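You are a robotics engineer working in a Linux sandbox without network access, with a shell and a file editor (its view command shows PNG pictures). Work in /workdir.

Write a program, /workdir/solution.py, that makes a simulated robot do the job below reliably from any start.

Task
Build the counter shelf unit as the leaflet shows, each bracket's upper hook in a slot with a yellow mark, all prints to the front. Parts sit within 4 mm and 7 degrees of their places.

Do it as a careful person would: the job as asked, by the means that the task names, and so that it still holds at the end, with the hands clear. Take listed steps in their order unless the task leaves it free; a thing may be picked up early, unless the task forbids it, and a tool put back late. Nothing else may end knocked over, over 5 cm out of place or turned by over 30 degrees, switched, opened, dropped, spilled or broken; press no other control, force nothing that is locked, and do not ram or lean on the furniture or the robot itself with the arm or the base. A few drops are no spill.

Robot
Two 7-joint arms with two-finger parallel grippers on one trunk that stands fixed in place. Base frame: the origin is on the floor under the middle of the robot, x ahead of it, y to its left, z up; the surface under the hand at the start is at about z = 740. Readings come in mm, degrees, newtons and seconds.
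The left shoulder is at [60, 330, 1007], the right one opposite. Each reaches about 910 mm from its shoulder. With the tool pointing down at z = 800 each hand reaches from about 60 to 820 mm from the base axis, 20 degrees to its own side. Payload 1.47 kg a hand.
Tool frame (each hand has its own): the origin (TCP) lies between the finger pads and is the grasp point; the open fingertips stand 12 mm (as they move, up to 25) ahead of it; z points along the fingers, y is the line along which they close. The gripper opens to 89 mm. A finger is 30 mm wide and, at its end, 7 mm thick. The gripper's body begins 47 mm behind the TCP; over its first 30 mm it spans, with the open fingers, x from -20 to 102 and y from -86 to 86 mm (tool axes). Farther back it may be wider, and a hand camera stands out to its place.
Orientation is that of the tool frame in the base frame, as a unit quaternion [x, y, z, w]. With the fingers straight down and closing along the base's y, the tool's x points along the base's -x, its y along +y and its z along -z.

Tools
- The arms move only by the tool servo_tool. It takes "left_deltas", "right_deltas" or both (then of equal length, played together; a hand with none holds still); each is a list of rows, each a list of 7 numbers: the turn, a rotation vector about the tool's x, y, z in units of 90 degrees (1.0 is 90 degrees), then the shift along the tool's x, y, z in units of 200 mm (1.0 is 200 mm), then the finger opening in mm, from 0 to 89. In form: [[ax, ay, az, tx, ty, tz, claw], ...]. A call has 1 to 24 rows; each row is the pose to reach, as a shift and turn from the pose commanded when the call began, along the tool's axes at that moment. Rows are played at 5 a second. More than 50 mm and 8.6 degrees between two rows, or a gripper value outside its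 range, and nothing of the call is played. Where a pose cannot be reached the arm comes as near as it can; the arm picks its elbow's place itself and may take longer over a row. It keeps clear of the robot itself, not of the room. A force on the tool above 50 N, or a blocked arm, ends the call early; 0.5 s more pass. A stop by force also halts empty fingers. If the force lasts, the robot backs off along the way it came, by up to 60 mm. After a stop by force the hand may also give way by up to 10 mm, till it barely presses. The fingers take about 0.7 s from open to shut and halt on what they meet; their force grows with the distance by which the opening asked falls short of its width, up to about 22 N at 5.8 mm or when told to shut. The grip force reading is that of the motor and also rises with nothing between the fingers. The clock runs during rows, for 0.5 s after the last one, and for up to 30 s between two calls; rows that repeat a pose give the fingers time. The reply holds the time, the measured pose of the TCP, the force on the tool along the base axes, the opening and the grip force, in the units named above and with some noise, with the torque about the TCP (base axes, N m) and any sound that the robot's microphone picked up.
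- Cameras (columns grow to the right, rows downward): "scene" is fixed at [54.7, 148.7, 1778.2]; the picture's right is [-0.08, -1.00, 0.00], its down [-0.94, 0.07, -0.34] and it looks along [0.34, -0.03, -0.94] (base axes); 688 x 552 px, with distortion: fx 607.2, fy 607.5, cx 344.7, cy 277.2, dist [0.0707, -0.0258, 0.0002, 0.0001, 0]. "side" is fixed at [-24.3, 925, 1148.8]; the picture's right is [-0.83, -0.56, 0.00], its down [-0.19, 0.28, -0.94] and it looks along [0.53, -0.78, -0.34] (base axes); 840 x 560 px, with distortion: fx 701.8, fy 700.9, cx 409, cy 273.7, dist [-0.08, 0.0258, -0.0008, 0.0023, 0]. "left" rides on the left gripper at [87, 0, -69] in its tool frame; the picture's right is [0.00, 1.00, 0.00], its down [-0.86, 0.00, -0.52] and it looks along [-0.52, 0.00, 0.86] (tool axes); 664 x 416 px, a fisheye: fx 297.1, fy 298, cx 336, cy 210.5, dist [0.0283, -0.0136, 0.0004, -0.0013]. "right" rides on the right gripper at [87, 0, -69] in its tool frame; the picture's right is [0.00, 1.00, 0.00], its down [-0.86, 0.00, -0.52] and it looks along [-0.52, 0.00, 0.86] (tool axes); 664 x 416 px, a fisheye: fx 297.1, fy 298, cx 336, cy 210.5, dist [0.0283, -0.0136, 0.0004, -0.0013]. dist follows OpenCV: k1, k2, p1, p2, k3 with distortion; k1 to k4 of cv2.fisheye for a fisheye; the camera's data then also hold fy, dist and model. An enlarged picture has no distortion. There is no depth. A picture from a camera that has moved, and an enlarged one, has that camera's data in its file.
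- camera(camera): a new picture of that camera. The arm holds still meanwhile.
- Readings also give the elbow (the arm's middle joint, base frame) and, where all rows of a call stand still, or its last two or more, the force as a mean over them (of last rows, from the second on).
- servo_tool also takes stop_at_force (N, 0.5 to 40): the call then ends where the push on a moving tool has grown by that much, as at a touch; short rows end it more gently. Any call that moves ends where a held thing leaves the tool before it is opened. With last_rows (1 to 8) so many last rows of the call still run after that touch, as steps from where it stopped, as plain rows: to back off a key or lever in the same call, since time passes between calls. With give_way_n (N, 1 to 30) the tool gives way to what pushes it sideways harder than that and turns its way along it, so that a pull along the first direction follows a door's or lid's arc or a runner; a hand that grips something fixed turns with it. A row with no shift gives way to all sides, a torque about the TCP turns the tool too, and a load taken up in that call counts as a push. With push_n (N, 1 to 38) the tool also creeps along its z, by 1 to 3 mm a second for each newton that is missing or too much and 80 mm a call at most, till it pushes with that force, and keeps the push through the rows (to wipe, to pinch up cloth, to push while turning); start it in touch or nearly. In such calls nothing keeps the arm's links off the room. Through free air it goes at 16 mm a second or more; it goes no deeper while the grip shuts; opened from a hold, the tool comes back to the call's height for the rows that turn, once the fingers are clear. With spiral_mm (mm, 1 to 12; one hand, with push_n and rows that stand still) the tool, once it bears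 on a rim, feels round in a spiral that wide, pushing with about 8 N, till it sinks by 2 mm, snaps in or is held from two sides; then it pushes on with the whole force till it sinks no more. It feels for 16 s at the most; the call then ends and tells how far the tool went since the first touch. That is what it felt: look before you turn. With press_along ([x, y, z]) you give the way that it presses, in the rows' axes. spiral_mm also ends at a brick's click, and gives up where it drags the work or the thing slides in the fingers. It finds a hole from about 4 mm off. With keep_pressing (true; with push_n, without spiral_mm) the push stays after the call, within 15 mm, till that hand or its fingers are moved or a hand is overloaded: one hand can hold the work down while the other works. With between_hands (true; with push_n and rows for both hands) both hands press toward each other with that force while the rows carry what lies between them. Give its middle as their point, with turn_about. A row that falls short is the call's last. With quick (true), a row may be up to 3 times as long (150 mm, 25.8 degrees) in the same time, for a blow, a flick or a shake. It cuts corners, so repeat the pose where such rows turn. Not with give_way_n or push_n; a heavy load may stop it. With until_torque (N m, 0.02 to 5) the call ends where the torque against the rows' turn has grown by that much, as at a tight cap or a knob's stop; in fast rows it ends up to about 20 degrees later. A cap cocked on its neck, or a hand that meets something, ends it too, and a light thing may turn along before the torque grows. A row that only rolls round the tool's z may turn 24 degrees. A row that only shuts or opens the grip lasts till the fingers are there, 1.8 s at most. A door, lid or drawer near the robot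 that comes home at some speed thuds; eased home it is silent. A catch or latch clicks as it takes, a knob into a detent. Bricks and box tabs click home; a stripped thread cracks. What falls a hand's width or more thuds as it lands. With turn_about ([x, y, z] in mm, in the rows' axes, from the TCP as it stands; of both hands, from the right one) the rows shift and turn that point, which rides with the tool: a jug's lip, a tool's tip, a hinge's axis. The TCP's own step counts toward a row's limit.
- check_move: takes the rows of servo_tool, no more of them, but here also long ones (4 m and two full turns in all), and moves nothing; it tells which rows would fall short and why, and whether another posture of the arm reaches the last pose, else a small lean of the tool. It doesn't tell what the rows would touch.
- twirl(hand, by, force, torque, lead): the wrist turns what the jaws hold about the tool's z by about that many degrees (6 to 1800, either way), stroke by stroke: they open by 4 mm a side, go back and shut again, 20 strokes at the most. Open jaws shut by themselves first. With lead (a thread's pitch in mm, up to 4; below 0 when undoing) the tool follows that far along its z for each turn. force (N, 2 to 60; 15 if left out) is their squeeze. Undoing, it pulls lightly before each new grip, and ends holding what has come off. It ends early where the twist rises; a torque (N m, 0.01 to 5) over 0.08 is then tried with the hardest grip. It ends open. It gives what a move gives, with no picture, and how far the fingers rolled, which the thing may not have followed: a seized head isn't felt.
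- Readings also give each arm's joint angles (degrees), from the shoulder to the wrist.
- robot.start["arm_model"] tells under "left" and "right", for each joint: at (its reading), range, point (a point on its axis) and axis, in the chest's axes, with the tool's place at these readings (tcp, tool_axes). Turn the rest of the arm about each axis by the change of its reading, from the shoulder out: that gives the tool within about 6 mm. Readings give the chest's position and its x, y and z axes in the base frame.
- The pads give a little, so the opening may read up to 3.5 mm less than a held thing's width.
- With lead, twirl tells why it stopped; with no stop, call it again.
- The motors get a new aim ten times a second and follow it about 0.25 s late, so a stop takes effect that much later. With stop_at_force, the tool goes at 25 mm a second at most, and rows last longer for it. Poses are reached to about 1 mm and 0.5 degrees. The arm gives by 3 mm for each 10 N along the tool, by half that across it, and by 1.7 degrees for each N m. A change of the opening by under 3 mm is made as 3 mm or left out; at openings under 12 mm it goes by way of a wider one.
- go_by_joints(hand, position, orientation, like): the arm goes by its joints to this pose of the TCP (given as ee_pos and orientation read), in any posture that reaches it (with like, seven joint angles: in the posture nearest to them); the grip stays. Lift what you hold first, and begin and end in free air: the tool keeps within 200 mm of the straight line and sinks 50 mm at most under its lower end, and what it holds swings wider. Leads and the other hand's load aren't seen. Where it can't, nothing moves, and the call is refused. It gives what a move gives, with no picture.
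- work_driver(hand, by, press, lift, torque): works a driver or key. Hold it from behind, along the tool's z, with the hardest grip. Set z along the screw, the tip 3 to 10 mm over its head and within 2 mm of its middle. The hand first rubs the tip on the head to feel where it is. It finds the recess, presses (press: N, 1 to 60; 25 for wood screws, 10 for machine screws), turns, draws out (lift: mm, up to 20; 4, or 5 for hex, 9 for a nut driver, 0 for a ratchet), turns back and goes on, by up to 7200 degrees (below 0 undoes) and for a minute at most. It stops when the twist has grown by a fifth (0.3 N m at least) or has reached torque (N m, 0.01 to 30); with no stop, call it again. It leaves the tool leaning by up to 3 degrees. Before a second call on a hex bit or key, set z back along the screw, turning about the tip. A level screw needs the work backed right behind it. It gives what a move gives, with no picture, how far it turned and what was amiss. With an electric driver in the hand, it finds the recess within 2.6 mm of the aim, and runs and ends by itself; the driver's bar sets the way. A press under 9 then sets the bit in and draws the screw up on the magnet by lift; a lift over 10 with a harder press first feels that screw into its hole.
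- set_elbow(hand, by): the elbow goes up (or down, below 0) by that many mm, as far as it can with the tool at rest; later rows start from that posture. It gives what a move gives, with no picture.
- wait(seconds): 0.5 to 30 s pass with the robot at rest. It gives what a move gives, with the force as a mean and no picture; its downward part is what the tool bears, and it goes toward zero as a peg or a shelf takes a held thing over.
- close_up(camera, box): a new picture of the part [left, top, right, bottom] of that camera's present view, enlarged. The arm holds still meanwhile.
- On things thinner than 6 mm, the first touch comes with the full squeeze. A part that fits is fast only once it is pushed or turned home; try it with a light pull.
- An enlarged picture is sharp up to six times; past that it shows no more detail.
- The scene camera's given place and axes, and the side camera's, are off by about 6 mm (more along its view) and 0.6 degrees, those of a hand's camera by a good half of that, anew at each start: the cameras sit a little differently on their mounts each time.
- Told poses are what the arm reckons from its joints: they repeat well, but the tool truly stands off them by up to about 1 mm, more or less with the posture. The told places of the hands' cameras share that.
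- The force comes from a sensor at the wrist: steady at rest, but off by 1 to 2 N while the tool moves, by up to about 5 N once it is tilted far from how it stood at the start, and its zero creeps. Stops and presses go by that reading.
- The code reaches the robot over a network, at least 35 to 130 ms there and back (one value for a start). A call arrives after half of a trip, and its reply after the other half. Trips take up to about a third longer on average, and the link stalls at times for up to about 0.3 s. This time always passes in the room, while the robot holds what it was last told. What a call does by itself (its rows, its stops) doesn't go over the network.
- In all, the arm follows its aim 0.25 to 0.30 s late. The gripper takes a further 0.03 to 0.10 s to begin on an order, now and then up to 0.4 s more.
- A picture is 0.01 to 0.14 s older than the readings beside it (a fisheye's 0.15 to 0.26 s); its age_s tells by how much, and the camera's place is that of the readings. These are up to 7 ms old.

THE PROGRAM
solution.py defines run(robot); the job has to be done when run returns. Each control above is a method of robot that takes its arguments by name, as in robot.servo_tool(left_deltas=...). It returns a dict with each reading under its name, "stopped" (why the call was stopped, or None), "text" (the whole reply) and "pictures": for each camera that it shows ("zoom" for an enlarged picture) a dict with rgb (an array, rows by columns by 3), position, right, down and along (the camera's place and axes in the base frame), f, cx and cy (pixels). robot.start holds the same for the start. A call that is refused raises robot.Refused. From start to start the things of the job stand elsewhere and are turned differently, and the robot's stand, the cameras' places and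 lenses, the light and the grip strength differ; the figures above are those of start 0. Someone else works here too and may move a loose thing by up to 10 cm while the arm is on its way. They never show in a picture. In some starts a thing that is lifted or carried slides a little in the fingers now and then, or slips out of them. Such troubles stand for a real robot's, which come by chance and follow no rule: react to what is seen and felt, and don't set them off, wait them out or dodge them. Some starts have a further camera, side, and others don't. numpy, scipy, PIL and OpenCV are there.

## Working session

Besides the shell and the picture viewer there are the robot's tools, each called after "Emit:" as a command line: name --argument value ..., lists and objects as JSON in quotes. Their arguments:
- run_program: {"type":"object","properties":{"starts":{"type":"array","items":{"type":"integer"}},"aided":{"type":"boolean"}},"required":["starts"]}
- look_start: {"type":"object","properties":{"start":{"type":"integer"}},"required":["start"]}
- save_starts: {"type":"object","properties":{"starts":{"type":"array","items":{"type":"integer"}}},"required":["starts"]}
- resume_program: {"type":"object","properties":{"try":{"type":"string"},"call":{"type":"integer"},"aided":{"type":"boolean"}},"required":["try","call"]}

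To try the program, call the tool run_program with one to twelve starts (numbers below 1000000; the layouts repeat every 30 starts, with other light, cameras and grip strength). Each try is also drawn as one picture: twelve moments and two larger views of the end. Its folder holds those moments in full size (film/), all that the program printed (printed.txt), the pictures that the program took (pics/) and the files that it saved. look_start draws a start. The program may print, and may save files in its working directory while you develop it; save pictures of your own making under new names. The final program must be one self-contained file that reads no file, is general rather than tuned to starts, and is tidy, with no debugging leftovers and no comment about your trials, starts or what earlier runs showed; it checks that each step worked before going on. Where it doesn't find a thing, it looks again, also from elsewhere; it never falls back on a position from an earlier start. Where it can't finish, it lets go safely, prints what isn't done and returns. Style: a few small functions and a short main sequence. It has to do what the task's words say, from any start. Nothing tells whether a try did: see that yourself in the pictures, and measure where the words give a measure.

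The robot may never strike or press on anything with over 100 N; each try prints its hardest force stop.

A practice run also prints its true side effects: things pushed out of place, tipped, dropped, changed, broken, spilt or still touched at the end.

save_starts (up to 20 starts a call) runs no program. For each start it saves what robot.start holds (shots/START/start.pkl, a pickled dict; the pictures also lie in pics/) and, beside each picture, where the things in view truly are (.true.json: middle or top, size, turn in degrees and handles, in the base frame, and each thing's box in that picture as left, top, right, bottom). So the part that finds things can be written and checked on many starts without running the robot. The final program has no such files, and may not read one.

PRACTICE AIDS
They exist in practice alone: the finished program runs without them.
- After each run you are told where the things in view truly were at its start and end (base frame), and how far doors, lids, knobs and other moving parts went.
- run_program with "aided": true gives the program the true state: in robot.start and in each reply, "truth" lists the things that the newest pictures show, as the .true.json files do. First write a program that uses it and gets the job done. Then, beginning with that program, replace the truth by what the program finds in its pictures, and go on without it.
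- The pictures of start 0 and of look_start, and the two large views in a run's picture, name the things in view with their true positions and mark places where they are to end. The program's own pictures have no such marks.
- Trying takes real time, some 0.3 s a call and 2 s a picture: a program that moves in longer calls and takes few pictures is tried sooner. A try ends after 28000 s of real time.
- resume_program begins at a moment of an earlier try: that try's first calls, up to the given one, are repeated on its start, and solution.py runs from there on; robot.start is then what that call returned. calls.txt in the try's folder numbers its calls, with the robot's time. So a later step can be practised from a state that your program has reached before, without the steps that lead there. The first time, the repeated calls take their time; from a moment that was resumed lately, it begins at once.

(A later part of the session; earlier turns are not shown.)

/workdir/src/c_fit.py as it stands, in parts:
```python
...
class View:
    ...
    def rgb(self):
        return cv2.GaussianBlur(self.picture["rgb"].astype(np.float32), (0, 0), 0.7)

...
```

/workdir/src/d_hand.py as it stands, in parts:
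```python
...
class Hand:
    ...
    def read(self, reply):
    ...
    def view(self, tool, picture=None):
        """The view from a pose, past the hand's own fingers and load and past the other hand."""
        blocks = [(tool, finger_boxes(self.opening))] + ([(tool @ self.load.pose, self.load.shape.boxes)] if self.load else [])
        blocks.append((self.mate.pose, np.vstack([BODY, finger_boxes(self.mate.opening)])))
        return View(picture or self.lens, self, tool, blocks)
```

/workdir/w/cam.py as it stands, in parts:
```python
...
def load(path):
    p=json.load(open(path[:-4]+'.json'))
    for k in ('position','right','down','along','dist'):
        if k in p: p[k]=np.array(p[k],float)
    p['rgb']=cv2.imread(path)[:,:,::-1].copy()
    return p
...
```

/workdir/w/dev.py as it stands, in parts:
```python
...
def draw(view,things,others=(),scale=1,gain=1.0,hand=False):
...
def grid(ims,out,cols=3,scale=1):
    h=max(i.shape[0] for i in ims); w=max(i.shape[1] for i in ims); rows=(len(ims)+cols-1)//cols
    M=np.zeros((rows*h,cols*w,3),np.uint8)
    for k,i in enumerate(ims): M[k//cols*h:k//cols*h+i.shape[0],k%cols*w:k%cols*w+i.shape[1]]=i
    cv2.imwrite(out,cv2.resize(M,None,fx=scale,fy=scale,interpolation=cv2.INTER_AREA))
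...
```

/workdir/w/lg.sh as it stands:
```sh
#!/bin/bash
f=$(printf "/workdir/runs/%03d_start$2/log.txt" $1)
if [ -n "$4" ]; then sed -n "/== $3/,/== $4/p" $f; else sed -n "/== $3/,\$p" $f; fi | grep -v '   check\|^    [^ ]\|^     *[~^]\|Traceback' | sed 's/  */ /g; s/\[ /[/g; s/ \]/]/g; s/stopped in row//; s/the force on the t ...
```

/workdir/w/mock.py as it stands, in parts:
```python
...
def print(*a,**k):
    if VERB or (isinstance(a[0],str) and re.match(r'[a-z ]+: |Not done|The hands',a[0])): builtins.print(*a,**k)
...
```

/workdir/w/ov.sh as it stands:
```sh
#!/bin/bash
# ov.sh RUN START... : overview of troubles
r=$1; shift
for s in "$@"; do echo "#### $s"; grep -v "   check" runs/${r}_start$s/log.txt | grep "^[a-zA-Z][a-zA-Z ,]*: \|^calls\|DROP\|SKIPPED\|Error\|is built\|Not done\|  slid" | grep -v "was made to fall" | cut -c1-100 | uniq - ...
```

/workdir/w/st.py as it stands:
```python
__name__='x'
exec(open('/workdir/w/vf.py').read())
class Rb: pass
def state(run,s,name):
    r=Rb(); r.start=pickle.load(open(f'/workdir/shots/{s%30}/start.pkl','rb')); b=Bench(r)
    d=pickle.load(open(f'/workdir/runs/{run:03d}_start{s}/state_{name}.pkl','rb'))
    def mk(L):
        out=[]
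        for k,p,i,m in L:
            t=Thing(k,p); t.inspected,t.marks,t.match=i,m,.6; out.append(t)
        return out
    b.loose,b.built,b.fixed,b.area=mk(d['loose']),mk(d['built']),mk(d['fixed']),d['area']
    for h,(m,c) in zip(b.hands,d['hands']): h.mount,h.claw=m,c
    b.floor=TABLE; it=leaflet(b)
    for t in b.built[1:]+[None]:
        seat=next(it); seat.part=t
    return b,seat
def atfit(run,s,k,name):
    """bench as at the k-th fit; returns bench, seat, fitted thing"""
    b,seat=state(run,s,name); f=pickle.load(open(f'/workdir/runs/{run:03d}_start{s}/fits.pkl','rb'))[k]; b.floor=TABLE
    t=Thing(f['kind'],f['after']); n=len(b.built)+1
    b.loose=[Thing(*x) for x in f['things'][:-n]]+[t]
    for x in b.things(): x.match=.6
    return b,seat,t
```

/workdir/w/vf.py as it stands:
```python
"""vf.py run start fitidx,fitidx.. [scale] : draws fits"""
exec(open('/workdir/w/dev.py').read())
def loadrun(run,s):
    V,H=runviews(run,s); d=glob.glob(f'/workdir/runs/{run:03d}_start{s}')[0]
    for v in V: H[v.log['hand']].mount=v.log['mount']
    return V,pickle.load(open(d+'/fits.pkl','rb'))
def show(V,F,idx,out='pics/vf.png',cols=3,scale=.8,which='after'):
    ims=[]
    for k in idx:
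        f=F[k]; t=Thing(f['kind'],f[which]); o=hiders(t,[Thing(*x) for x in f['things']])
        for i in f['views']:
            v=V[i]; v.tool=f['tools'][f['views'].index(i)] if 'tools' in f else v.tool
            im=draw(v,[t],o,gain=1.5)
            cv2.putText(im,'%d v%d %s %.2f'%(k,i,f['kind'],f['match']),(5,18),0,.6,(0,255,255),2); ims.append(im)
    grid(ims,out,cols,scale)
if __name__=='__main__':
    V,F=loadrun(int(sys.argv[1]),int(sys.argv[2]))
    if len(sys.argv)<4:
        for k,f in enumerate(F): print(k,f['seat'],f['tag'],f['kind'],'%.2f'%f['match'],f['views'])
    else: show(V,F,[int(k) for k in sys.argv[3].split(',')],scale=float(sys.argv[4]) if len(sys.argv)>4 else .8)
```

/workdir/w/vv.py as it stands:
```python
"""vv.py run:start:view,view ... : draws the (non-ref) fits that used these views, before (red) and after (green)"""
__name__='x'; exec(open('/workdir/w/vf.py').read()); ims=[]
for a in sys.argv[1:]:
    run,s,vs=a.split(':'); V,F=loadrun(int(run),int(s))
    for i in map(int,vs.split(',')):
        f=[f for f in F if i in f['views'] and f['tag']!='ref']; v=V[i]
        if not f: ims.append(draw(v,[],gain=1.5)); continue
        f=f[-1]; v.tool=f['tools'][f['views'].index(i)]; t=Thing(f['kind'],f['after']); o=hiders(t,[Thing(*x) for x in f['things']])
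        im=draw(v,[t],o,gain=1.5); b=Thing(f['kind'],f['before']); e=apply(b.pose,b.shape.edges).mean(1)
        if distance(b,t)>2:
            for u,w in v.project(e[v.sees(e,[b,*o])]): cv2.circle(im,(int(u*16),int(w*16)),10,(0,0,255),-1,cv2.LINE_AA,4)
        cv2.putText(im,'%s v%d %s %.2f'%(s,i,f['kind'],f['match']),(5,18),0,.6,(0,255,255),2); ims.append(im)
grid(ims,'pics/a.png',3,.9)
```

```bash
cd /workdir && w/lg.sh 39 210 "right upright" "bottom fence" | cut -c1-170 | grep -v stray | head -60; w/lg.sh 39 210 "lower fence" "lower left div" | cut -c1-170 | grep -v "stray\|^\[(" | head -70
```

```text
== right upright call 269 t 480.6 cpu 221
 plan left 10.4 [15.84 0. 116. 127.28 -0. -127.28] 48 8.029746973073289
 fit upright 0.56 [-0.1 -0.39 0.13 -0.05 0.11 0.34] v [51, 52]
 fit upright 0.54 [-0.08 0.01 -0.16 0.02 -0.01 -0.48] v [53]
 gripped 26.4 [-0.5 0.3 1.9] [-0.94 0. 0.26 -0. 0.02 0.]
 short right [18. 29. 15. 0. 0. 0.] [43.2, -41.1, 22.0, 104.9, -11.1, 68.7, 22.0]
 short right [18. 29. 15. 0. 0. 0.] [43.2, -41.1, 22.0, 104.9, -11.1, 68.6, 22.0]
 inspect upright [(0.34, 0.3)]
 fit shown upright 0.34 [-3.91 0.98 2.5 -0.01 0.09 -1.93] v [54, 55]
right upright: the upright is not to be seen in the fingers
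 inspect upright [(0.35, 0.3)]
 fit shown upright 0.35 [-5.18 0.19 3.97 0.04 -0.01 0.3] v [56, 57]
right upright: the upright is not to be seen in the fingers
 short left [-3. -3. -1. -0. 0. -0.] [-32.5, -4.9, -9.4, 87.8, -0.7, 91.6, -2.0]
 inspect upright [(0.34, 0.3)]
 fit shown upright 0.34 [-6.48 -0.7 3.21 0.03 0.07 0.48] v [58, 59]
right upright: the upright is not to be seen in the fingers
 short right [5. 11. 5. 0. 0. 0.] [84.2, -31.9, 14.1, 121.1, -51.0, 77.5, 59.8]
 short right [5. 9. 5. 0. 0. 0.] [84.0, -31.8, 14.3, 121.1, -50.9, 77.4, 59.9]
 inspect upright [(0.36, 0.3)]
 fit shown upright 0.36 [-7.12 0.71 2.27 0.08 0.06 2.] v [60, 61]
right upright: the upright is not to be seen in the fingers
 inspect upright [(0.63, 0.3)]
 fit shown upright 0.63 [-5.56 0.61 -1.14 0.09 -0.08 1.18] v [62, 63]
 fit upright 0.68 [-0.14 -0.39 0.64 -0.04 -0.05 0.16] v [64, 65]
 fit upright 0.73 [0.08 -0.12 -0.08 -0.04 0.09 -0.08] v [66]
 gripped 20.1 [0.2 0.2 -0.4] [-0.37 -0. 0.14 -0. -0.08 0.]
 short left [3. 2. 3. 0. -0. 0.] [-27.7, -3.7, -13.3, 87.0, -1.1, 91.3, -1.9]
 fit base 0.72 [-0.49 0.55 -0.3 -0. 0.01 -0.06] v [67, 68]
 fit ref base 0.52 [1.4 0.27 0.49 -0.01 -0. -0.01] v [69]
 fit held upright 0.62 [0.87 -0. -0.26 -0. -0.34 -0.] v [69]
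 at [0.36 0.13 38.06]
 fit ref base 0.52 [1.07 0.03 0.3 -0. -0. -0.01] v [70]
 fit held upright 0.64 [0.44 -0. -0.06 -0. -0.23 0.] v [70]
 felt [0. 0. -4. 0.] at [0.76 0.15 0.39] [0. -0.3 2.7]
 fit ref base 0.49 [0.98 -0.09 0.29 -0. 0. -0.01] v [71]
 fit held upright 0.67 [-0.28 -0. 0.02 0. 0.02 0.] v [71]
 fit seated upright 0.75 [-0.04 -0.52 -0.05 -0.04 0.19 0.12] v [72, 73]
== bottom fence call 459 t 771.5 cpu 256
== lower fence call 1558 t 2395.8 cpu 639
 plan left 30.0 [0. 0. 42.49 180. 0. 0.] 16 0.0
 inspect fence [(0.76, -0.3), (0.76, 0.3)]
 fit fence 0.77 [-0.07 0.01 0.02 0.02 -0.01 -0.] v [233, 234]
 plan left 30.0 [0. 0. 42.49 180. 0. 0.] 16 0.0
 fit fence 0.80 [1.31 0.29 0.42 -0.08 0.08 0.02] v [235, 236]
 fit fence 0.77 [0.09 0.06 0.02 -0.18 -0. 0.03] v [237]
 gripped 2.7 [-0.1 1. -0.2] [-0.49 0. 0.07 -0. -0.1 -0.]
 DROP fence ('carry', 10) [484. 13. 947.]
lower fence: the fence was made to fall
 fit seated fence 0.46 [0.01 1.06 -11.15 -1.32 0.49 0.03] v [245, 240, 246, 241, 244]
 inspect fence [(0.71, 0.0), (0.71, -0.24), (0.71, 0.12), (0.71, 0.0)]
 fit fence 0.71 [-0. 0. 0. 0. 0. -0.] v [248, 249, 250]
 slide -0.5 None
 slide -0.5 None
 slide -0.5 None
 plan right 10.8 [-67.5 -22.52 15. -90. -0. -0.] 42 0.0
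 fit fence 0.65 [1.07 -0.46 1.06 -2.33 0.08 0.27] v [251, 252]
 fit fence 0.75 [-0.07 0.26 -0.53 -0.6 -0.04 0.02] v [253]
 [1681] stop:  6 (right hand): F
 gripped 0.0 [0. 0. 3.4] [-0.52 0. 2.84 -0. -0.18 -0.]
lower fence: the fence is not between the fingers
 gone fence 0.3421261028260971 7.145027562071924
 fit seated fence 0.46 [1.49 0.74 -10.61 -0.78 -0.02 -0.08] v [261, 262, 257, 256, 260]
 inspect fence [(0.68, 0.0), (0.68, -0.29), (0.68, 0.16), (0.68, 0.0)]
 fit fence 0.68 [-0.02 -0. -0. -0. 0. -0.] v [264, 265, 266]
 slide -2.4 None
 slide -2.4 None
 slide -2.4 None
 plan right 8.6 [37.5 -22.52 15. -0. 127.28 127.28] 42 0.0
 fit fence 0.65 [-0.24 -1.21 0.42 -2.36 0.01 0.11] v [267, 268]
 fit fence 0.64 [0.03 0.44 0.38 -0.91 0.08 -0.01] v [269]
 [1767] stop:  5 (right hand): F
 gripped 0.0 [0.6 0.2 3.4] [0.61 -0. 1.93 0. 0.31 0.]
lower fence: the fence is not between the fingers
 gone fence 0.6754664714747172 8.00625493655994
 fit seated fence 0.47 [1.42 0.7 -11.16 -0.72 -0. -0.2] v [277, 278, 272, 273, 276]
 inspect fence [(0.59, 0.0), (0.59, -0.3), (0.58, 0.15), (0.59, 0.0)]
 fit fence 0.59 [0.01 0. 0. 0.08 -0.01 -0.01] v [280, 281, 282]
 slide 0.6 None
 slide 0.6 None
 slide 0.6 None
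 plan right 12.4 [-52.5 -22.52 15. -0. 127.28 127.28] 42 0.0
 fit fence 0.61 [0.08 0.1 0.33 -1.78 0.11 -0.17] v [283, 284]
 fit fence 0.72 [0.11 0.26 0.19 -0.38 0.06 -0.1] v [285]
 [1885] stop:  6 (right hand): F
 gripped 0.0 [0.2 0.3 5.4] [0.4 -0. 2.89 0. 0.16 0.]
lower fence: the fence is not between the fingers
 gone fence 0.24744505191506752 6.605537219484329
 fit seated fence 0.44 [1.78 0.84 -9.97 -0.8 0.78 -0.05] v [293, 294, 288, 289, 292]
 inspect fence [(0.72, 0.0), (0.72, -0.28), (0.71, 0.11), (0.71, 0.0)]
 fit fence 0.71 [0. -0. 0. -0. 0. -0.] v [296, 297, 298]
 slide 2.7 None
 slide 2.7 None
 slide 2.7 None
 plan right 13.7 [-37.5 -22.52 15. -90. -0. -0.] 42 0.0
 unwind left [-60.3, -4.9, 16.5, 88.2, 1.7, 91.0, -4.1] [15. -7. -52. 87. -6. 92. 2.]
 fit fence 0.68 [0.2 -0.31 0.55 -1.34 -0.16 0.45] v [299, 300]
 fit fence 0.82 [-0.01 0.25 -0.21 -0.43 0.18 0.] v [301]
 [2001] stop:  5 (right hand): F
 [2002] stop:  2 (right hand): the force on the tool passed its limit at 50 N (t
 gripped 0.0 [-0.3 0.5 2.9] [0.71 0. 2.29 -0. 0.13 0.]
lower fence: the fence is not between the fingers
 gone fence 0.29666286836040007 9.598929466078992
 fit seated fence 0.30 [1.69 -0.59 -0.05 0.98 0.23 0.04] v [309, 304, 310, 305, 308]
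 inspect fence [(0.71, 0.0), (0.71, 0.12), (0.71, -0.3), (0.71, 0.0)]
 fit fence 0.71 [0. 0. -0. -0. -0. -0.] v [312, 313, 314]
 slide 8.6 ('right', array([385.08, -16.86, 776.07, 113.4 , 113.48, -25.14]), array([0., 30., 0.]), array([451.25, -12.59, 741.5 , -90. , -0.03, 0.03]))
 [2108] stop:  17 (right hand): F
 slid [0.92 29.26 -5.17] [0.3 -1.8 4.6]
```

```bash
cd /workdir && w/lg.sh 39 211 "lower shelf" "lower fence" | cut -c1-170 | head -40; w/lg.sh 39 227 "upper panel" "lower left bracket" | cut -c1-170 | grep -v "stray\|^\[(" | head -50
```

```text
== lower shelf call 1123 t 1669.5 cpu 342
 plan left 33.7 [0. -8. 31. 127.28 -127.28 -0.] 89 0.0
 inspect shelf [(0.62, 0.0), (0.43, 0.0)]
 fit shelf 0.62 [0.01 -0. 0.04 -0.02 0. -0.] v [157, 158]
 plan left 33.7 [0. -8. 31. 127.28 -127.28 -0.] 89 0.0
 short left [0. 6. -0. 0. -0. 0.] [158.4, -0.9, -166.2, 138.8, 0.0, 40.4, 175.3]
 short left [2. 4. 0. 0. -0. 0.] [158.3, -0.5, -165.7, 139.2, 0.1, 40.3, 175.5]
 fit shelf 0.68 [0.34 0.44 -0.11 -0.19 0.21 0.13] v [159, 160]
lower shelf: the arm cannot get there
 unwind left [109.1, 4.9, -153.3, 87.2, 2.2, 91.6, -4.4] [15. -7. -52. 87. -6. 92. 2.]
 plan left 34.1 [0. -8. 31. 127.28 -127.28 -0.] 89 0.0
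 short left [-32. 6. 13. -0. 3. -33.] [-6.9, -80.0, -6.5, 168.8, -5.0, 84.3, -155.0]
 short left [-32. 6. 13. -0. 3. -33.] [-6.9, -80.0, -6.6, 168.8, -5.0, 84.3, -154.9]
 inspect shelf [(0.63, 0.0), (0.46, 0.0)]
 fit shelf 0.63 [0.01 -0. -0.02 0. -0.04 0.] v [161, 162]
 plan left 34.1 [0. -8. 31. 127.28 -127.28 -0.] 89 0.0
 fit shelf 0.68 [0.27 0.05 0. -0.24 0.16 -0.08] v [163, 164]
 fit shelf 0.73 [0.19 -0.15 -0.06 0.03 0.02 0.04] v [165]
 gripped 79.9 [-0.6 0.5 0.7] [-0.2 0. 0.85 0. 0.24 -0.]
 fit upright 0.75 [-0.21 -0.1 0.17 0.11 -0.15 0.25] v [166, 167]
 fit upright 0.72 [0.27 -0.22 -0.01 0.13 0.15 0.02] v [168, 169]
 fit ref upright 0.53 [0.09 -1.51 -0.27 0.02 0. 0.] v [170]
 fit ref upright 0.59 [-1.02 -0.79 0.67 0.02 -0. 0.] v [170]
 fit held shelf 0.51 [0. -0.21 -0.45 -0.02 -0. -0.] v [170]
 at [0.12 -0.09 14.4]
 fit ref upright 0.56 [0.13 -1.36 -0.12 0.02 0. 0.] v [171]
 fit ref upright 0.61 [-0.66 -0.77 0.7 0.02 -0. 0.] v [171]
 fit held shelf 0.59 [-0. 0.69 0.34 -0.19 -0. -0.] v [171]
 [1223] stop:  4 (left hand): F
 felt [0. 0. -4. 0.] at [-1.02 -0.25 -0.19] [-0.4 0. -0.6]
 fit ref upright 0.54 [0.12 -1.28 -0.11 0.02 0. 0.] v [172]
 fit ref upright 0.61 [-0.34 -0.76 0.84 0.03 0. 0.] v [172]
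 fit held shelf 0.62 [-0. 1.88 1.18 0.11 -0. 0.] v [172]
 fit seated shelf 0.68 [-0.17 -0.52 -1.02 1.12 0.17 0.58] v [173, 174]
== lower fence call 1237 t 1827.4 cpu 350
== upper panel call 506 t 795.2 cpu 240
 slide 26.0 None
 slide 26.0 None
 slide 26.0 None
 plan right 37.0 [-104.99 0. 48.5 127.28 -0. 127.28] 27 9.899494936611664
 fit panel 0.37 [2.01 -1.49 -0.34 0.09 0.05 0.15] v [82, 83]
upper panel: the panel is not where it was
 gone fence 0.22979645160293105 1.014543440648737
 gone fence 0.2717347472798986 3.05094002799778
 gone panel 0.4439806160098895 2.184481314693
 fit seated panel 0.42 [4.21 -1.47 3.89 0.99 0.5 0.17] v [91, 92, 87, 86, 90]
 inspect panel [(0.7, 0.0)]
 fit panel 0.70 [-0. -0. -0. -0. 0. -0.] v [94, 95, 96]
 slide 26.0 None
 slide 26.0 None
 slide 26.0 None
 plan right 37.0 [104.99 0. 48.5 127.28 0. -127.28] 27 9.899494936611664
upper panel: no free path
 unwind right [101.0, 4.1, -145.3, 86.1, 2.5, 92.3, -4.7] [15. -7. -52. 87. -6. 92. 2.]
 slide 26.0 None
 slide 26.0 None
 slide 26.0 None
 plan right 37.0 [104.99 -0. 48.5 -0. -90. -0.] 27 9.899494936611664
 fit panel 0.80 [0.53 0.43 0.14 0.15 -0.07 -0.19] v [97, 98]
 fit panel 0.83 [0.03 -0.28 0.11 0.01 0.01 0.13] v [99]
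 gripped 11.9 [-0.9 1.3 2.] [0.11 -0. 0.24 0. 0.38 -0.]
 inspect panel [(0.74, 0.0)]
 fit shown panel 0.74 [-2.51 0.92 -0.16 -0.03 0.29 -0.37] v [100, 101]
 fit panel 0.75 [-0.2 0.27 0.09 0.09 -0.07 0.05] v [102, 103]
 fit panel 0.85 [-0.01 -0.21 0.01 -0.12 -0. 0.09] v [104]
 gripped 3.1 [-0.7 -0.4 0.4] [-0.42 -0. 0.27 0. 0.09 0.]
 fit upright 0.68 [0.33 0.36 -0.03 0.09 -0.15 -0.14] v [105, 106]
 fit upright 0.75 [0.13 0.34 -0.03 0.08 -0.08 0.18] v [107, 108]
 fit ref upright 0.65 [0.67 0.31 -0.7 -0. 0.01 -0.] v [109]
 fit ref upright 0.73 [1. 0.46 -0.78 -0. -0.02 0.] v [109]
 fit held panel 0.66 [0.36 0. 0.03 0. 0.01 -0.] v [109]
 at [0.02 -0.1 105.84]
 fit ref upright 0.64 [0.78 -0.29 -1.18 -0.01 0.01 -0.] v [110]
 fit ref upright 0.73 [0.98 -0.07 -1.26 -0. -0.02 0.] v [110]
 fit held panel 0.64 [0. 0. 0.35 0. 0.01 -0.] v [110]
 felt [0. 0. 80. 1.6] at [0. 0.01 79.75] [-0.4 0.5 0.3]
 [691] stop:  18 (left hand): F
 felt [0. 0. -4. 0.] at [0.22 -0.01 0.13] [-0.3 0.3 0.8]
 fit ref upright 0.61 [0.84 -0.32 -1.2 -0.01 0.02 -0.] v [111]
 fit ref upright 0.72 [1.16 -0.29 -1.14 0. -0.03 0.] v [111]
 fit held panel 0.64 [-0. 0. -0.27 0. 0.09 -0.] v [111]
 fit seated panel 0.59 [0.23 -0.63 0.39 -0.87 -0.13 -0.04] v [112, 113]
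== lower left bracket call 705 t 1221.8 cpu 641
```

```bash
cd /workdir && ls runs/039_start210 | head -20; grep -i "force\|hardest" runs/039_start*/printed.txt | head; python3 w/vv.py 39:210:296,297,298,299,300,301
```

```text
calls.txt
film
film.png
fits.pkl
log.txt
pics
printed.txt
solution.py
state_bottom_fence.pkl
state_header.pkl
state_left_upright.pkl
state_lower_fence.pkl
state_lower_left_bracket.pkl
state_lower_left_divider.pkl
state_lower_panel.pkl
state_lower_right_bracket.pkl
state_lower_right_divider.pkl
state_lower_shelf.pkl
state_right_upright.pkl
state_upper_fence.pkl
```

View /workdir/pics/a.png

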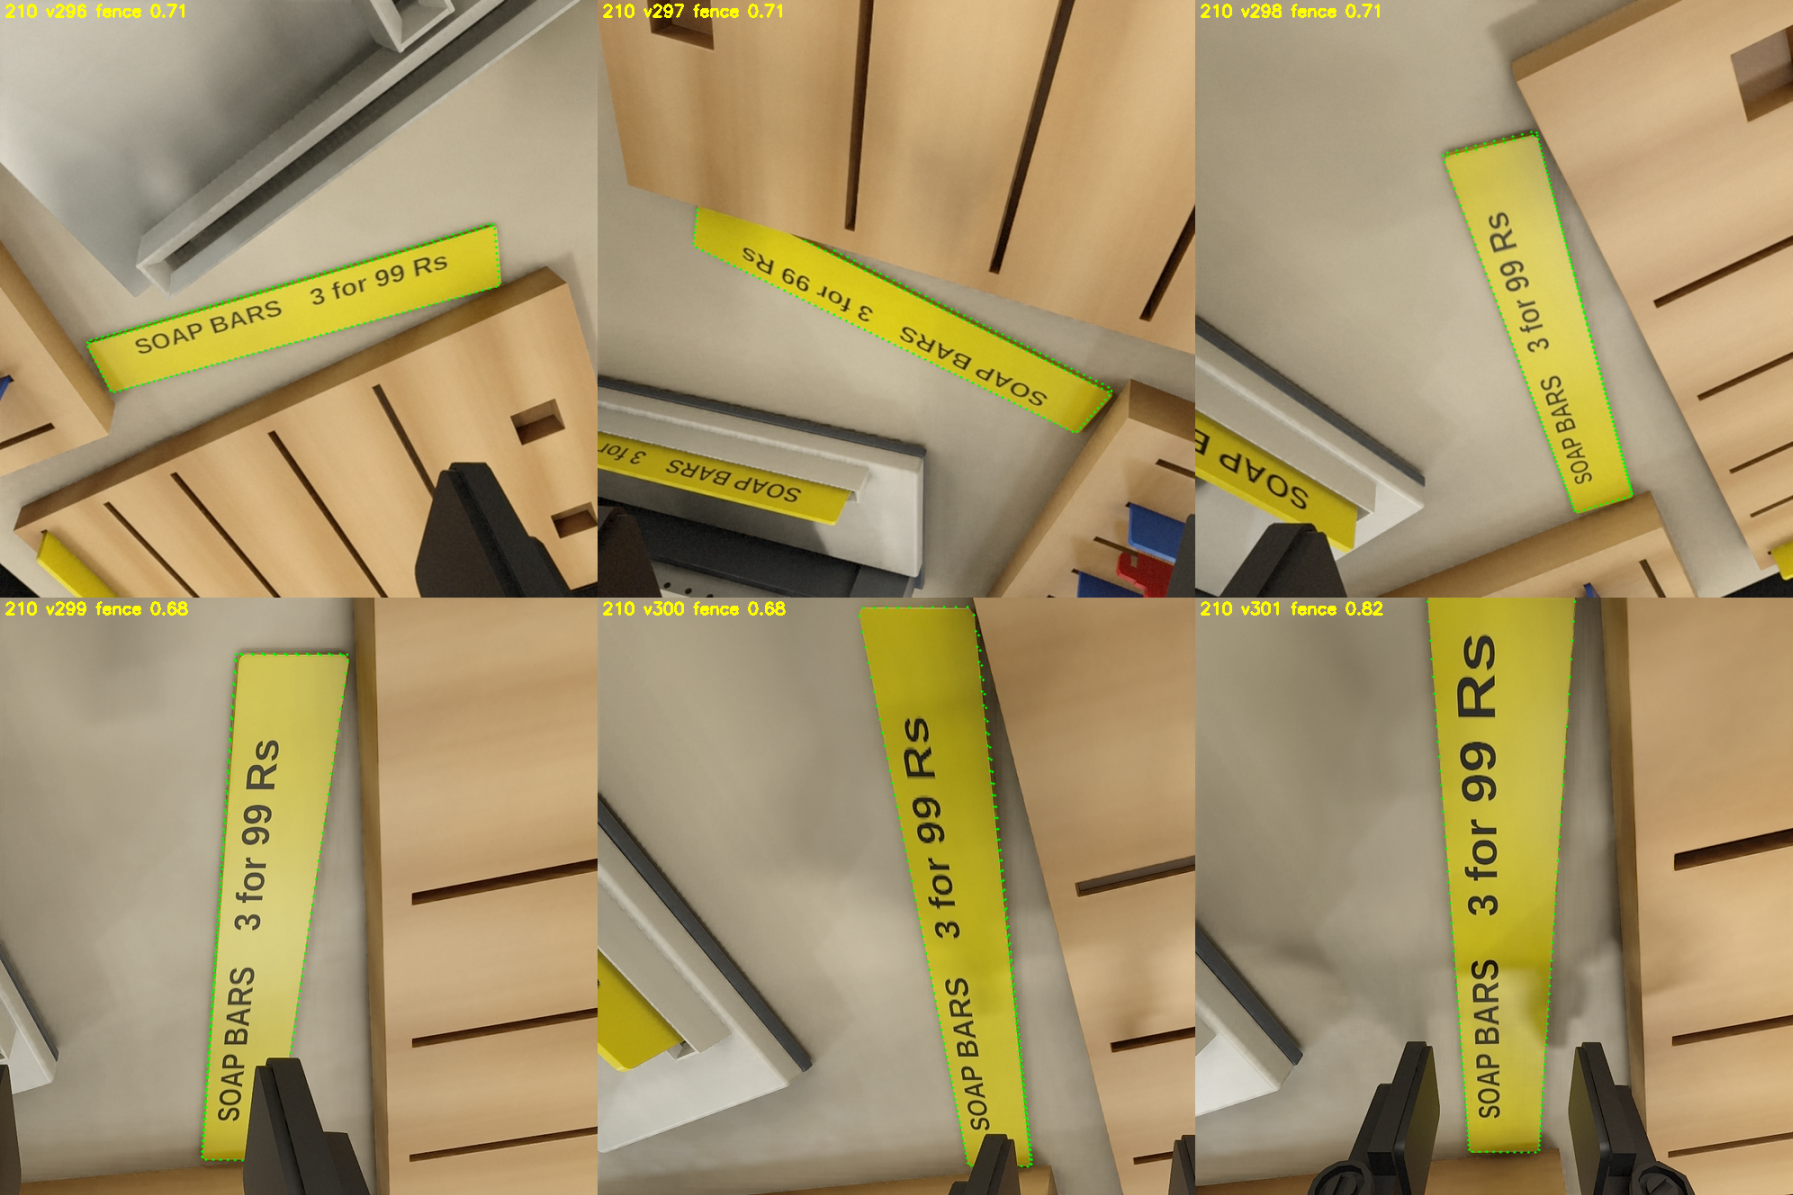

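```bash
cd /workdir && cat > /tmp/p1.py <<'E'
import glob,pickle,re,numpy as np
for d in sorted(glob.glob('/workdir/runs/03[3-9]_start*')):
    try: F=pickle.load(open(d+'/fits.pkl','rb'))
    except: continue
    k=-1; plan=None; L=open(d+'/log.txt').read().split('\n')
    for i,l in enumerate(L):
        if l.startswith('  fit'): k+=1
        if l.startswith(' plan'): plan=l
        if l.startswith('  gripped') and plan and k>0:
            f=F[k-1]; P=f['after']
            v=[float(x) for x in re.findall(r'-?[\d.]+',plan.split('[')[1])]
            if f['kind'] in('fence','divider','bracket','header') and abs(P[2,1])>.9 and v[6]>20 and abs(v[1])>10 and v[7]==0:
                nxt=[x for x in L[i+1:i+8] if re.match(r'[a-z]',x)]
                print(d[-12:],f['kind'],'tilt x %.1f z %.1f'%tuple(np.degrees(np.arcsin(P[2,[0,2]]))),'z %.1f'%P[2,3],'claw',v[6],re.sub(' +',' ',l)[9:70],'|',nxt[0].split(':')[1][:40] if nxt else '')
            plan=None
E
python3 /tmp/p1.py
```

```text
033_start163 header tilt x -5.5 z -10.5 z 766.7 claw 67.0 54.7 [ 0.5 -1.2 0.3] [-1.04 0. 0.36 0. 0.18 0. ] | 
033_start168 header tilt x -4.2 z 2.3 z 756.8 claw 67.0 55.1 [-0.6 -0.1 1.1] [0.06 0. 1.62 0. 0.38 0. ] | 
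033_start175 bracket tilt x -0.1 z -0.9 z 757.3 claw 34.0 22.0 [0. 0. 0.8] [-0.29 -0. -5.3 -0. 0.06 0. ] | 
034_start181 divider tilt x -0.5 z 0.1 z 765.1 claw 78.0 66.0 [-0.1 0.3 -0.4] [ 0.06 -0. 7.25 -0. -0.02 0. ] |  the divider was made to fall
034_start181 divider tilt x -0.0 z -0.3 z 765.4 claw 78.0 66.0 [-0.2 0.1 -0.6] [ 0.09 -0. 7.54 0. 0.1 -0. ] | 
034_start181 bracket tilt x 0.1 z 0.9 z 742.8 claw 54.0 42.0 [-0.1 0.7 -0.2] [-0.02 -0. 0.97 -0. 0.13 -0. ] | 
034_start187 fence tilt x -0.2 z -0.7 z 760.8 claw 42.0 0.0 [ 0.2 -0.1 2.8] [-0.23 -0. 2.8 -0. 0.02 0. ] |  the fence is not between the fingers
034_start187 fence tilt x -0.4 z -1.3 z 760.6 claw 42.0 0.0 [ 0.9 -0.8 1.8] [-0.23 0. 3.41 -0. -0.21 -0. ] |  the fence is not between the fingers
034_start187 fence tilt x -0.3 z -1.0 z 761.3 claw 42.0 0.0 [ 1. -0.7 2. ] [-0.63 -0. 2.51 -0. -0.18 -0. ] |  the fence is not between the fingers
034_start187 fence tilt x -0.4 z -1.1 z 760.9 claw 42.0 0.0 [ 0.9 -0.8 2.3] [-0.2 0. 2.98 -0. -0.07 -0. ] |  the fence is not between the fingers
034_start187 fence tilt x -0.3 z -1.2 z 760.7 claw 42.0 0.0 [ 0.8 -1.2 0.5] [ 0.13 -0. 3.21 -0. 0.09 -0. ] |  the fence is not between the fingers
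034_start187 fence tilt x -0.5 z -1.0 z 761.0 claw 42.0 0.0 [ 0.9 -1.2 2.2] [-0.3 0. 2.96 -0. -0.3 -0. ] |  the fence is not between the fingers
034_start187 fence tilt x -0.5 z -1.2 z 760.9 claw 42.0 0.0 [ 0.7 -1.1 1.3] [-0.31 0. 3.13 0. -0.2 0. ] |  the fence is not between the fingers
034_start200 divider tilt x -0.0 z -0.1 z 765.5 claw 52.0 39.1 [-1.1 0.1 0.1] [ 0.25 0. 2.89 -0. -0.02 -0. ] |  the divider slipped from the fingers
034_start200 header tilt x 0.1 z -0.1 z 759.7 claw 67.0 55.2 [-0.4 0.6 1. ] [ 0.31 0. 2.99 0. -0.15 0. ] | 
036_start182 fence tilt x 0.1 z -0.4 z 759.7 claw 42.0 0.0 [-0.1 -0.2 -0.4] [ 0.05 -0. 2.25 0. 0.05 -0. ] |  the fence is not between the fingers
036_start182 fence tilt x 0.1 z -0.5 z 759.7 claw 42.0 0.0 [ 0. 0.2 -0.2] [-0.1 -0. 2.2 -0. 0.01 0. ] |  the fence is not between the fingers
036_start182 fence tilt x -0.3 z -0.7 z 759.8 claw 42.0 0.0 [-0.1 -0.2 -0.6] [ 0.18 -0. 1.79 -0. 0.11 0. ] |  the fence is not between the fingers
036_start182 fence tilt x 0.3 z -0.4 z 759.4 claw 42.0 0.0 [ 0.1 0.1 -0.1] [ 0.19 -0. 2.33 -0. 0.34 0. ] |  the fence is not between the fingers
036_start182 fence tilt x -0.1 z -0.5 z 758.6 claw 42.0 0.0 [ 0. 0.2 -0.3] [-0.05 0. 3.07 0. -0.07 -0. ] |  the fence is not between the fingers
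036_start182 fence tilt x 0.5 z 0.3 z 759.1 claw 42.0 0.0 [ 0.1 0.3 -0.1] [ 0.56 -0. 2.58 -0. -0.04 -0. ] |  the fence is not between the fingers
039_start201 divider tilt x -22.9 z 1.7 z 753.9 claw 52.0 40.0 [-0.7 0.7 3.1] [-0.18 -0. 1.66 0. 0.05 0. ] | 
039_start201 bracket tilt x -25.5 z 0.4 z 744.5 claw 53.0 41.1 [-0.7 -0.6 -0.4] [ 0.52 0. -5.05 -0. 0.14 -0. ] | 
039_start201 divider tilt x 0.2 z 0.5 z 765.2 claw 78.0 65.9 [0.6 0.2 7. ] [-1.94 -0. 1.41 0. -0.31 0. ] | 
039_start201 header tilt x 5.2 z -10.3 z 765.5 claw 67.0 55.1 [2.3 0.2 3.9] [ 0.82 0. 3.32 -0. 0.23 -0. ] | 
039_start205 fence tilt x -0.3 z -0.3 z 758.6 claw 42.0 30.0 [0.2 0.2 3. ] [ 0.84 0. 1.89 -0. -0.16 -0. ] | 
039_start210 fence tilt x -0.4 z -3.2 z 742.1 claw 42.0 0.0 [0. 0. 3.4] [-0.52 0. 2.84 -0. -0.18 -0. ] |  the fence is not between the fingers
039_start210 fence tilt x -0.2 z -3.2 z 743.4 claw 42.0 0.0 [0.6 0.2 3.4] [ 0.61 -0. 1.93 0. 0.31 0. ] |  the fence is not between the fingers
039_start210 fence tilt x 0.0 z -1.3 z 741.8 claw 42.0 0.0 [0.2 0.3 5.4] [ 0.4 -0. 2.89 0. 0.16 0. ] |  the fence is not between the fingers
039_start210 fence tilt x -0.5 z -1.7 z 742.3 claw 42.0 0.0 [-0.3 0.5 2.9] [ 0.71 0. 2.29 -0. 0.13 0. ] |  the fence is not between the fingers
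039_start210 fence tilt x 0.7 z -1.1 z 742.3 claw 42.0 29.7 [1.4 0.2 2.3] [ 0.52 -0. 1.68 -0. 0.15 -0. ] |  the fence slipped from the fingers
039_start210 header tilt x -0.3 z -8.4 z 752.4 claw 67.0 55.2 [0.9 0.5 4. ] [ 0.08 0. 2.82 -0. 0.24 0. ] | 
039_start211 fence tilt x -0.2 z 0.9 z 758.8 claw 42.0 30.0 [ 0.1 -1.4 4. ] [-0.15 0. 1.66 0. -0.02 -0. ] | 
039_start219 fence tilt x 0.2 z -0.5 z 742.1 claw 42.0 30.0 [-1. 0.9 3.6] [-0.35 -0. 0.79 0. 0.24 0. ] |  the fence slipped from the fingers
039_start219 fence tilt x 0.4 z -0.3 z 761.9 claw 42.0 30.0 [-0.1 0.1 1.4] [ 0.15 -0. 1.42 0. -0.06 -0. ] | 
039_start219 divider tilt x -21.8 z 2.8 z 752.7 claw 52.0 40.0 [-0.4 1.7 5.1] [-0.14 -0. 1.66 0. -0.11 -0. ] | 
039_start224 fence tilt x 0.2 z 0.1 z 759.5 claw 42.0 30.0 [-0.2 -0.4 1.2] [-0.37 -0. 1.13 0. 0.05 0. ] |  the fence has slid too far in the finge
039_start224 fence tilt x -0.3 z -0.9 z 759.8 claw 42.0 29.7 [-0.3 0.8 1.4] [-0.08 -0. 1.26 -0. -0.16 -0. ] |  the fence slipped from the fingers
039_start224 fence tilt x 0.1 z 0.0 z 741.0 claw 42.0 30.0 [ 0.3 -0.2 2. ] [ 0.11 0. 1.74 -0. -0.05 -0. ] |  no free path
039_start227 header tilt x -0.1 z 0.1 z 760.5 claw 67.0 55.1 [1.3 0.4 4.7] [-0.6 -0. 1.17 0. 0.2 -0. ] | 
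```

```bash
cd /workdir && for a in 210:591 219:88 219:453 224:434 224:569 224:596 203:277; do s=${a%:*}; n=${a#*:}; echo "## $a"; sed -n "$((n-9)),$((n+2))p" runs/039_start$s/log.txt | grep -v "check\|stray\|slide\|inspect\|gone" | sed 's/  */ /g' | cut -c1-130; done
```

```text
## 210:591
 fit fence 0.65 [-0.75 -0.46 0.81 -0.41 0.26 -0.94] v [318, 319]
 fit fence 0.78 [ 0. 0.34 -0. -0.48 -0.05 0.02] v [320]
 [2151] stop: stopped in row 5 (right hand): the force on the tool changed by as much as was a
 gripped 29.7 [1.4 0.2 2.3] [ 0.52 -0. 1.68 -0. 0.15 -0. ]
 fit shown fence 0.67 [1.64 0.78 0.61 1.21 0.14 0.55] v [321, 322]
lower fence: the fence slipped from the fingers
 [2173] stop: stopped in row 1 (right hand): the held thing left the tool; the commanded pose 
 unwind right [105.9, 4.4, -150.0, 86.8, 2.2, 91.7, -4.4] [ 15. -7. -52. 87. -6. 92. 2.]
## 219:88
 fit fence 0.71 [ 0. -0. -0. 0.01 -0. 0. ] v [63, 64, 65]
 plan left 7.5 [ 67.5 22.52 15. -0. -127.28 127.28] 42 0.0
 fit fence 0.69 [-0.28 -0.61 -0.12 0.43 0.11 0.32] v [66, 67]
 fit fence 0.85 [ 0.15 -0.2 0.25 0.3 -0. 0.07] v [68]
 [430] stop: stopped in row 6 (left hand): the force on the tool changed by as much as was as
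 gripped 30.0 [-1. 0.9 3.6] [-0.35 -0. 0.79 0. 0.24 0. ]
 [434] stop: stopped in row 6 (left hand): the held thing left the tool; the commanded pose i
bottom fence: the fence slipped from the fingers
## 219:453
 plan left 30.5 [ -0. 2.6 33.37 122.05 122.05 -10.68] 89 0.0
 fit shelf 0.66 [ 0. 0.03 0.06 0.05 -0. 0. ] v [264, 265]
 plan left 30.5 [ -0. 2.6 33.37 122.05 122.05 -10.68] 89 0.0
 fit shelf 0.67 [-0.43 -0.38 -0.69 -0.06 -0.05 0.13] v [266, 267]
 fit shelf 0.57 [-0.01 0.21 0.05 -0.02 -0.03 -0.05] v [268]
 gripped 80.0 [-0.3 0.2 -1.3] [ 0.59 0. 0.25 0. -0.34 0. ]
 [1885] stop: stopped in row 9 (left hand): the held thing left the tool; the commanded pose i
upper shelf: the shelf slipped from the fingers
## 224:434
 fit shown divider 0.42 [ 0.63 1.33 -2.28 -1.84 -3.36 -0.19] v [292, 293]
 fit shelf 0.64 [-0.97 0.02 0.63 1.03 -0.25 0.05] v [294, 295]
 fit ref shelf 0.54 [-0.81 1.75 -1.58 -0. 0. -0. ] v [296]
 fit held divider 0.52 [-18.53 0.02 -2.37 0.01 -0.33 -0. ] v [296]
lower right divider: the divider has slid too far in the fingers
 short left [-4. 2. -1. -0. -0. -0.] [4.9, 25.9, 12.6, 99.4, 94.7, 99.7, 52.0]
 fit shown divider 0.50 [ 7.62 -0.45 5.99 0.47 7.2 -0.69] v [297, 298]
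 short right [-15. 0. -6. 0. -1. -2.] [24.8, -24.6, 4.5, 121.1, 63.6, 37.8, 101.4]
 [1887] stop: stopped in row 7 (right hand): the held thing left the tool; the commanded pose 
lower right divider: the divider slipped from the fingers
## 224:569
 fit shown fence 0.70 [ 1.26 -0.5 0.95 0.08 -0.65 179.55] v [383, 384]
 fit shelf 0.67 [ 0.05 0.23 0.73 -0.1 0.24 -0.22] v [385, 386]
 fit ref shelf 0.63 [ 0.08 -0.1 -1.67 0. 0.01 0.01] v [387]
 fit held fence 0.68 [ 1.52 -0.89 0. -0. 0. 0.19] v [387]
upper fence: the fence has slid too far in the fingers
 fit shown fence 0.78 [-1.33 0.18 -0.56 -0.54 0.09 -0.14] v [388, 389]
 [2438] stop: stopped in row 5 (left hand): the held thing left the tool; the commanded pose i
upper fence: the fence slipped from the fingers
## 224:596
 plan left 10.1 [ 37.5 -22.52 15. -90. -0. -0. ] 42 0.0
 fit fence 0.72 [ 0.54 -0.77 0.15 -0.85 -0.1 0.29] v [403, 404]
 fit fence 0.82 [0.06 0.03 0.33 0.21 0. 0.06] v [405]
 [2524] stop: stopped in row 6 (left hand): the force on the tool changed by as much as was as
 gripped 29.7 [-0.3 0.8 1.4] [-0.08 -0. 1.26 -0. -0.16 -0. ]
 fit shown fence 0.76 [-0.79 1.04 -0.36 0.72 -0.38 -0.34] v [406, 407]
 [2543] stop: stopped in row 11 (left hand): the held thing left the tool; the commanded pose 
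upper fence: the fence slipped from the fingers
## 203:277
 fit upright 0.03 [ 0.16 0.09 0. -0.01 0.02 0.01] v [205, 206]
lower shelf: the upright is not where it was
[('pla', 0.6, 477, -200, 749), ('sma', 0.58, 387, 57, 752), ('hol', 0.53, 648, 349, 749), ('she', 0.48, 485, 343, 756), ('fen', 0.
 fit upright 0.49 [ 0.37 0.01 -0.24 0.03 0.09 -0.06] v [214, 215]
 fit upright 0.01 [ 0.07 -0.04 -0. 0.01 0.01 0.02] v [216, 217]
lower shelf: the upright is not where it was
 [1582] stop: stopped in row 1 (right hand): the held thing left the tool; the commanded pose 
lower shelf: the shelf slipped from the fingers
```

```bash
cd /workdir && w/ov.sh 039 230 224 203 216 205 | cut -c1-130; grep -n "seated panel" runs/039_start230/log.txt | head -5 | cut -c1-150; grep -n "seated divider" runs/039_start224/log.txt | cut -c1-150 | head -20
```

```text
#### 230
DROP fence ('lift', 10) [ 324. -146.  835.]
bottom fence: the fence is not between the fingers
bottom fence: the fence is not where it was
DROP panel ('carry', 9) [ 528.  112. 1098.]
2 upper panel: the panel is not where it was
10 upper panel: the place of the upper panel is out of reach
Not done, as the upper panel could not be set. Still to be set: 2 x shelf, 1 x panel, 2 x fence, 4 x
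calls 1207 sim 1907.0 real 3427 cpu 706
#### 224
DROP divider ('carry', 10) [528.  31. 950.]
lower right divider: the fingers did not get round the divider
lower right divider: the divider is not where it was
lower right divider: the fingers did not get round the divider
3 lower right divider: the divider is not between the fingers
2 lower right divider: the divider is not to be seen in the fingers
lower right divider: the divider has slid too far in the fingers
lower right divider: the divider slipped from the fingers
lower right divider: the divider is not where it was
SKIPPED:  lower right divider
DROP fence ('carry', 5) [ 431. -120. 1034.]
upper fence: the fence has slid too far in the fingers
2 upper fence: the fence slipped from the fingers
slid [  0.58 178.71 -12.07] [ 0.1 -1.6  3.7]
upper fence: no free path
The shelf unit is built.
calls 3011 sim 4459.3 real 5486 cpu 902
#### 203
DROP panel ('lift', 10) [ 532. -231.  890.]
DROP panel ('carry', 1) [ 535. -101.  955.]
DROP bracket ('lift', 12) [361.  77. 844.]
6 lower shelf: the upright is not where it was
lower shelf: the shelf slipped from the fingers
DROP divider ('carry', 3) [383. -17. 992.]
11 lower left divider: the divider is not where it was
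SKIPPED:  lower left divider
lower right divider: the divider is not where it was
DROP divider ('lift', 12) [399. 101. 842.]
DROP divider ('carry', 4) [ 402.  163. 1081.]
The shelf unit is built.
calls 3709 sim 4838.0 real 5509 cpu 838
#### 216
DROP panel ('carry', 6) [ 570.   19. 1096.]
2 upper panel: the panel slipped from the fingers
slid [-24.02 -86.55  -5.16] [0.5 1.2 3. ]
slid [  5.65 -18.29  -4.48] [-0.2  1.2  3.8]
9 upper panel: no free path
Not done, as the upper panel could not be set. Still to be set: 2 x shelf, 1 x panel, 2 x fence, 4 x
calls 780 sim 1603.5 real 3548 cpu 889
#### 205
upper panel: the panel slipped from the fingers
DROP bracket ('carry', 5) [366. 160. 938.]
lower right bracket: the bracket slipped from the fingers
DROP shelf ('lift', 12) [499. 404. 820.]
DROP fence ('carry', 6) [ 417. -120. 1107.]
4 upper left bracket: no bracket is within reach
8 upper left bracket: the bracket is not to be seen in the fingers
Not done, as the upper left bracket could not be set. Still to be set: 1 x shelf, 1 x fence, 2 x div
calls 2928 sim 4469.1 real 5778 cpu 1256
175:  fit seated panel 0.18 [ 0.08  0.86 -2.61 -0.23  0.15 -0.23] v [114, 113, 109, 108, 115]
185:  fit seated panel 0.22 [ 0.35 -1.41 -2.71  0.64  0.04  0.03] v [118, 114, 113, 119, 123]
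196:  fit seated panel 0.15 [-0.04  0.66 -0.09  0.92 -0.04 -0.43] v [118, 133, 134, 114, 113]
217:  fit seated panel 0.78 [-0.   -0.06  0.26 -0.14 -0.18 -0.2 ] v [146, 147]
238:  fit seated panel 0.39 [-0.32 -0.65  3.35 -0.35 -0.13 -0.13] v [188, 183, 187, 186, 189]
243:  fit seated divider 0.71 [ 1.12  0.57  0.27 -1.76 -1.11  0.01] v [138, 139]
260:  fit seated divider 0.31 [ 0.14  2.83 -4.49 -3.87 -0.27  0.66] v [146, 145, 150, 151, 144]
270:  fit seated divider 0.31 [ 0.72  2.18 -5.29 -2.99  0.59 -0.34] v [155, 156, 146, 145, 150]
281:  fit seated divider 0.42 [-0.02  0.21 -5.4  -0.27 -0.29  0.13] v [155, 170, 156, 146, 145]
304:  fit seated divider 0.25 [ 0.91 -1.08 -3.01  1.43  0.35 -0.35] v [184, 183, 189, 182, 181]
314:  fit seated divider 0.32 [-1.13 -0.62 -0.97  0.8  -0.86 -0.07] v [193, 184, 183, 194, 189]
339:  fit seated divider 0.29 [ 1.1  -1.06 -1.59  1.42  0.75  0.18] v [212, 213, 218, 211, 210]
349:  fit seated divider 0.38 [ 0.87 -1.08 -1.16  1.37  0.66  0.22] v [222, 212, 213, 223, 218]
369:  fit seated divider 0.30 [ 0.06 -0.43  1.46  0.34  0.34 -0.2 ] v [239, 238, 244, 237, 245]
379:  fit seated divider 0.36 [ 0.4  -1.91 -0.27  2.38 -0.    0.3 ] v [248, 239, 249, 238, 244]
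398:  fit seated divider 0.32 [ 0.05  0.84 -6.35 -1.43  0.69 -0.11] v [265, 264, 270, 263, 271]
408:  fit seated divider 0.32 [ 0.14 -0.49  2.09  0.62  0.29  0.54] v [274, 275, 265, 264, 270]
444:  fit seated divider 0.27 [ 2.   -1.76 -4.04  2.45  0.97  0.42] v [304, 303, 309, 302, 301]
454:  fit seated divider 0.35 [ 1.13 -1.48 -3.55  1.96  0.55 -0.27] v [313, 304, 314, 303, 309]
664:  fit seated divider 0.72 [ 0.1   0.34 -0.06  1.56 -1.16  0.  ] v [451, 452]
682:  fit seated divider 0.68 [ 0.35 -0.04  0.14 -3.09 -0.98 -0.17] v [461, 462]
```

```bash
cd /workdir && cat > /tmp/d1.py <<'E'
exec(open('/workdir/w/st.py').read())
def dotted(view):
    grey=np.log(view.rgb.mean(-1)+0.1*np.median(view.rgb)+2)
    def ring(r):
        return np.min([np.roll(grey,(r*a,r*b),(0,1)) for a in(-1,0,1) for b in(-1,0,1) if a or b],0)
    dots=(np.maximum(ring(2),ring(3))-grey-0.02).clip(0,0.1)
    return cv2.morphologyEx(cv2.GaussianBlur(dots,(0,0),3),cv2.MORPH_OPEN,np.ones((7,7)))
ims=[]
for s,idx in ((230,(108,109,113)),(216,(0,1,2)),(203,(0,1,2))):
    NMAX=max(idx)+1
    V,F=loadrun(39,s)
    for i in idx:
        v=V[i]; d=dotted(v); im=draw(v,[],gain=1.3); im[...,2]=np.clip(im[...,2]+d*25000,0,255); ims.append(im)
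grid(ims,'pics/a.png',3,.85)
E
OMP_NUM_THREADS=1 python3 /tmp/d1.py
```

```text
(no output)
```

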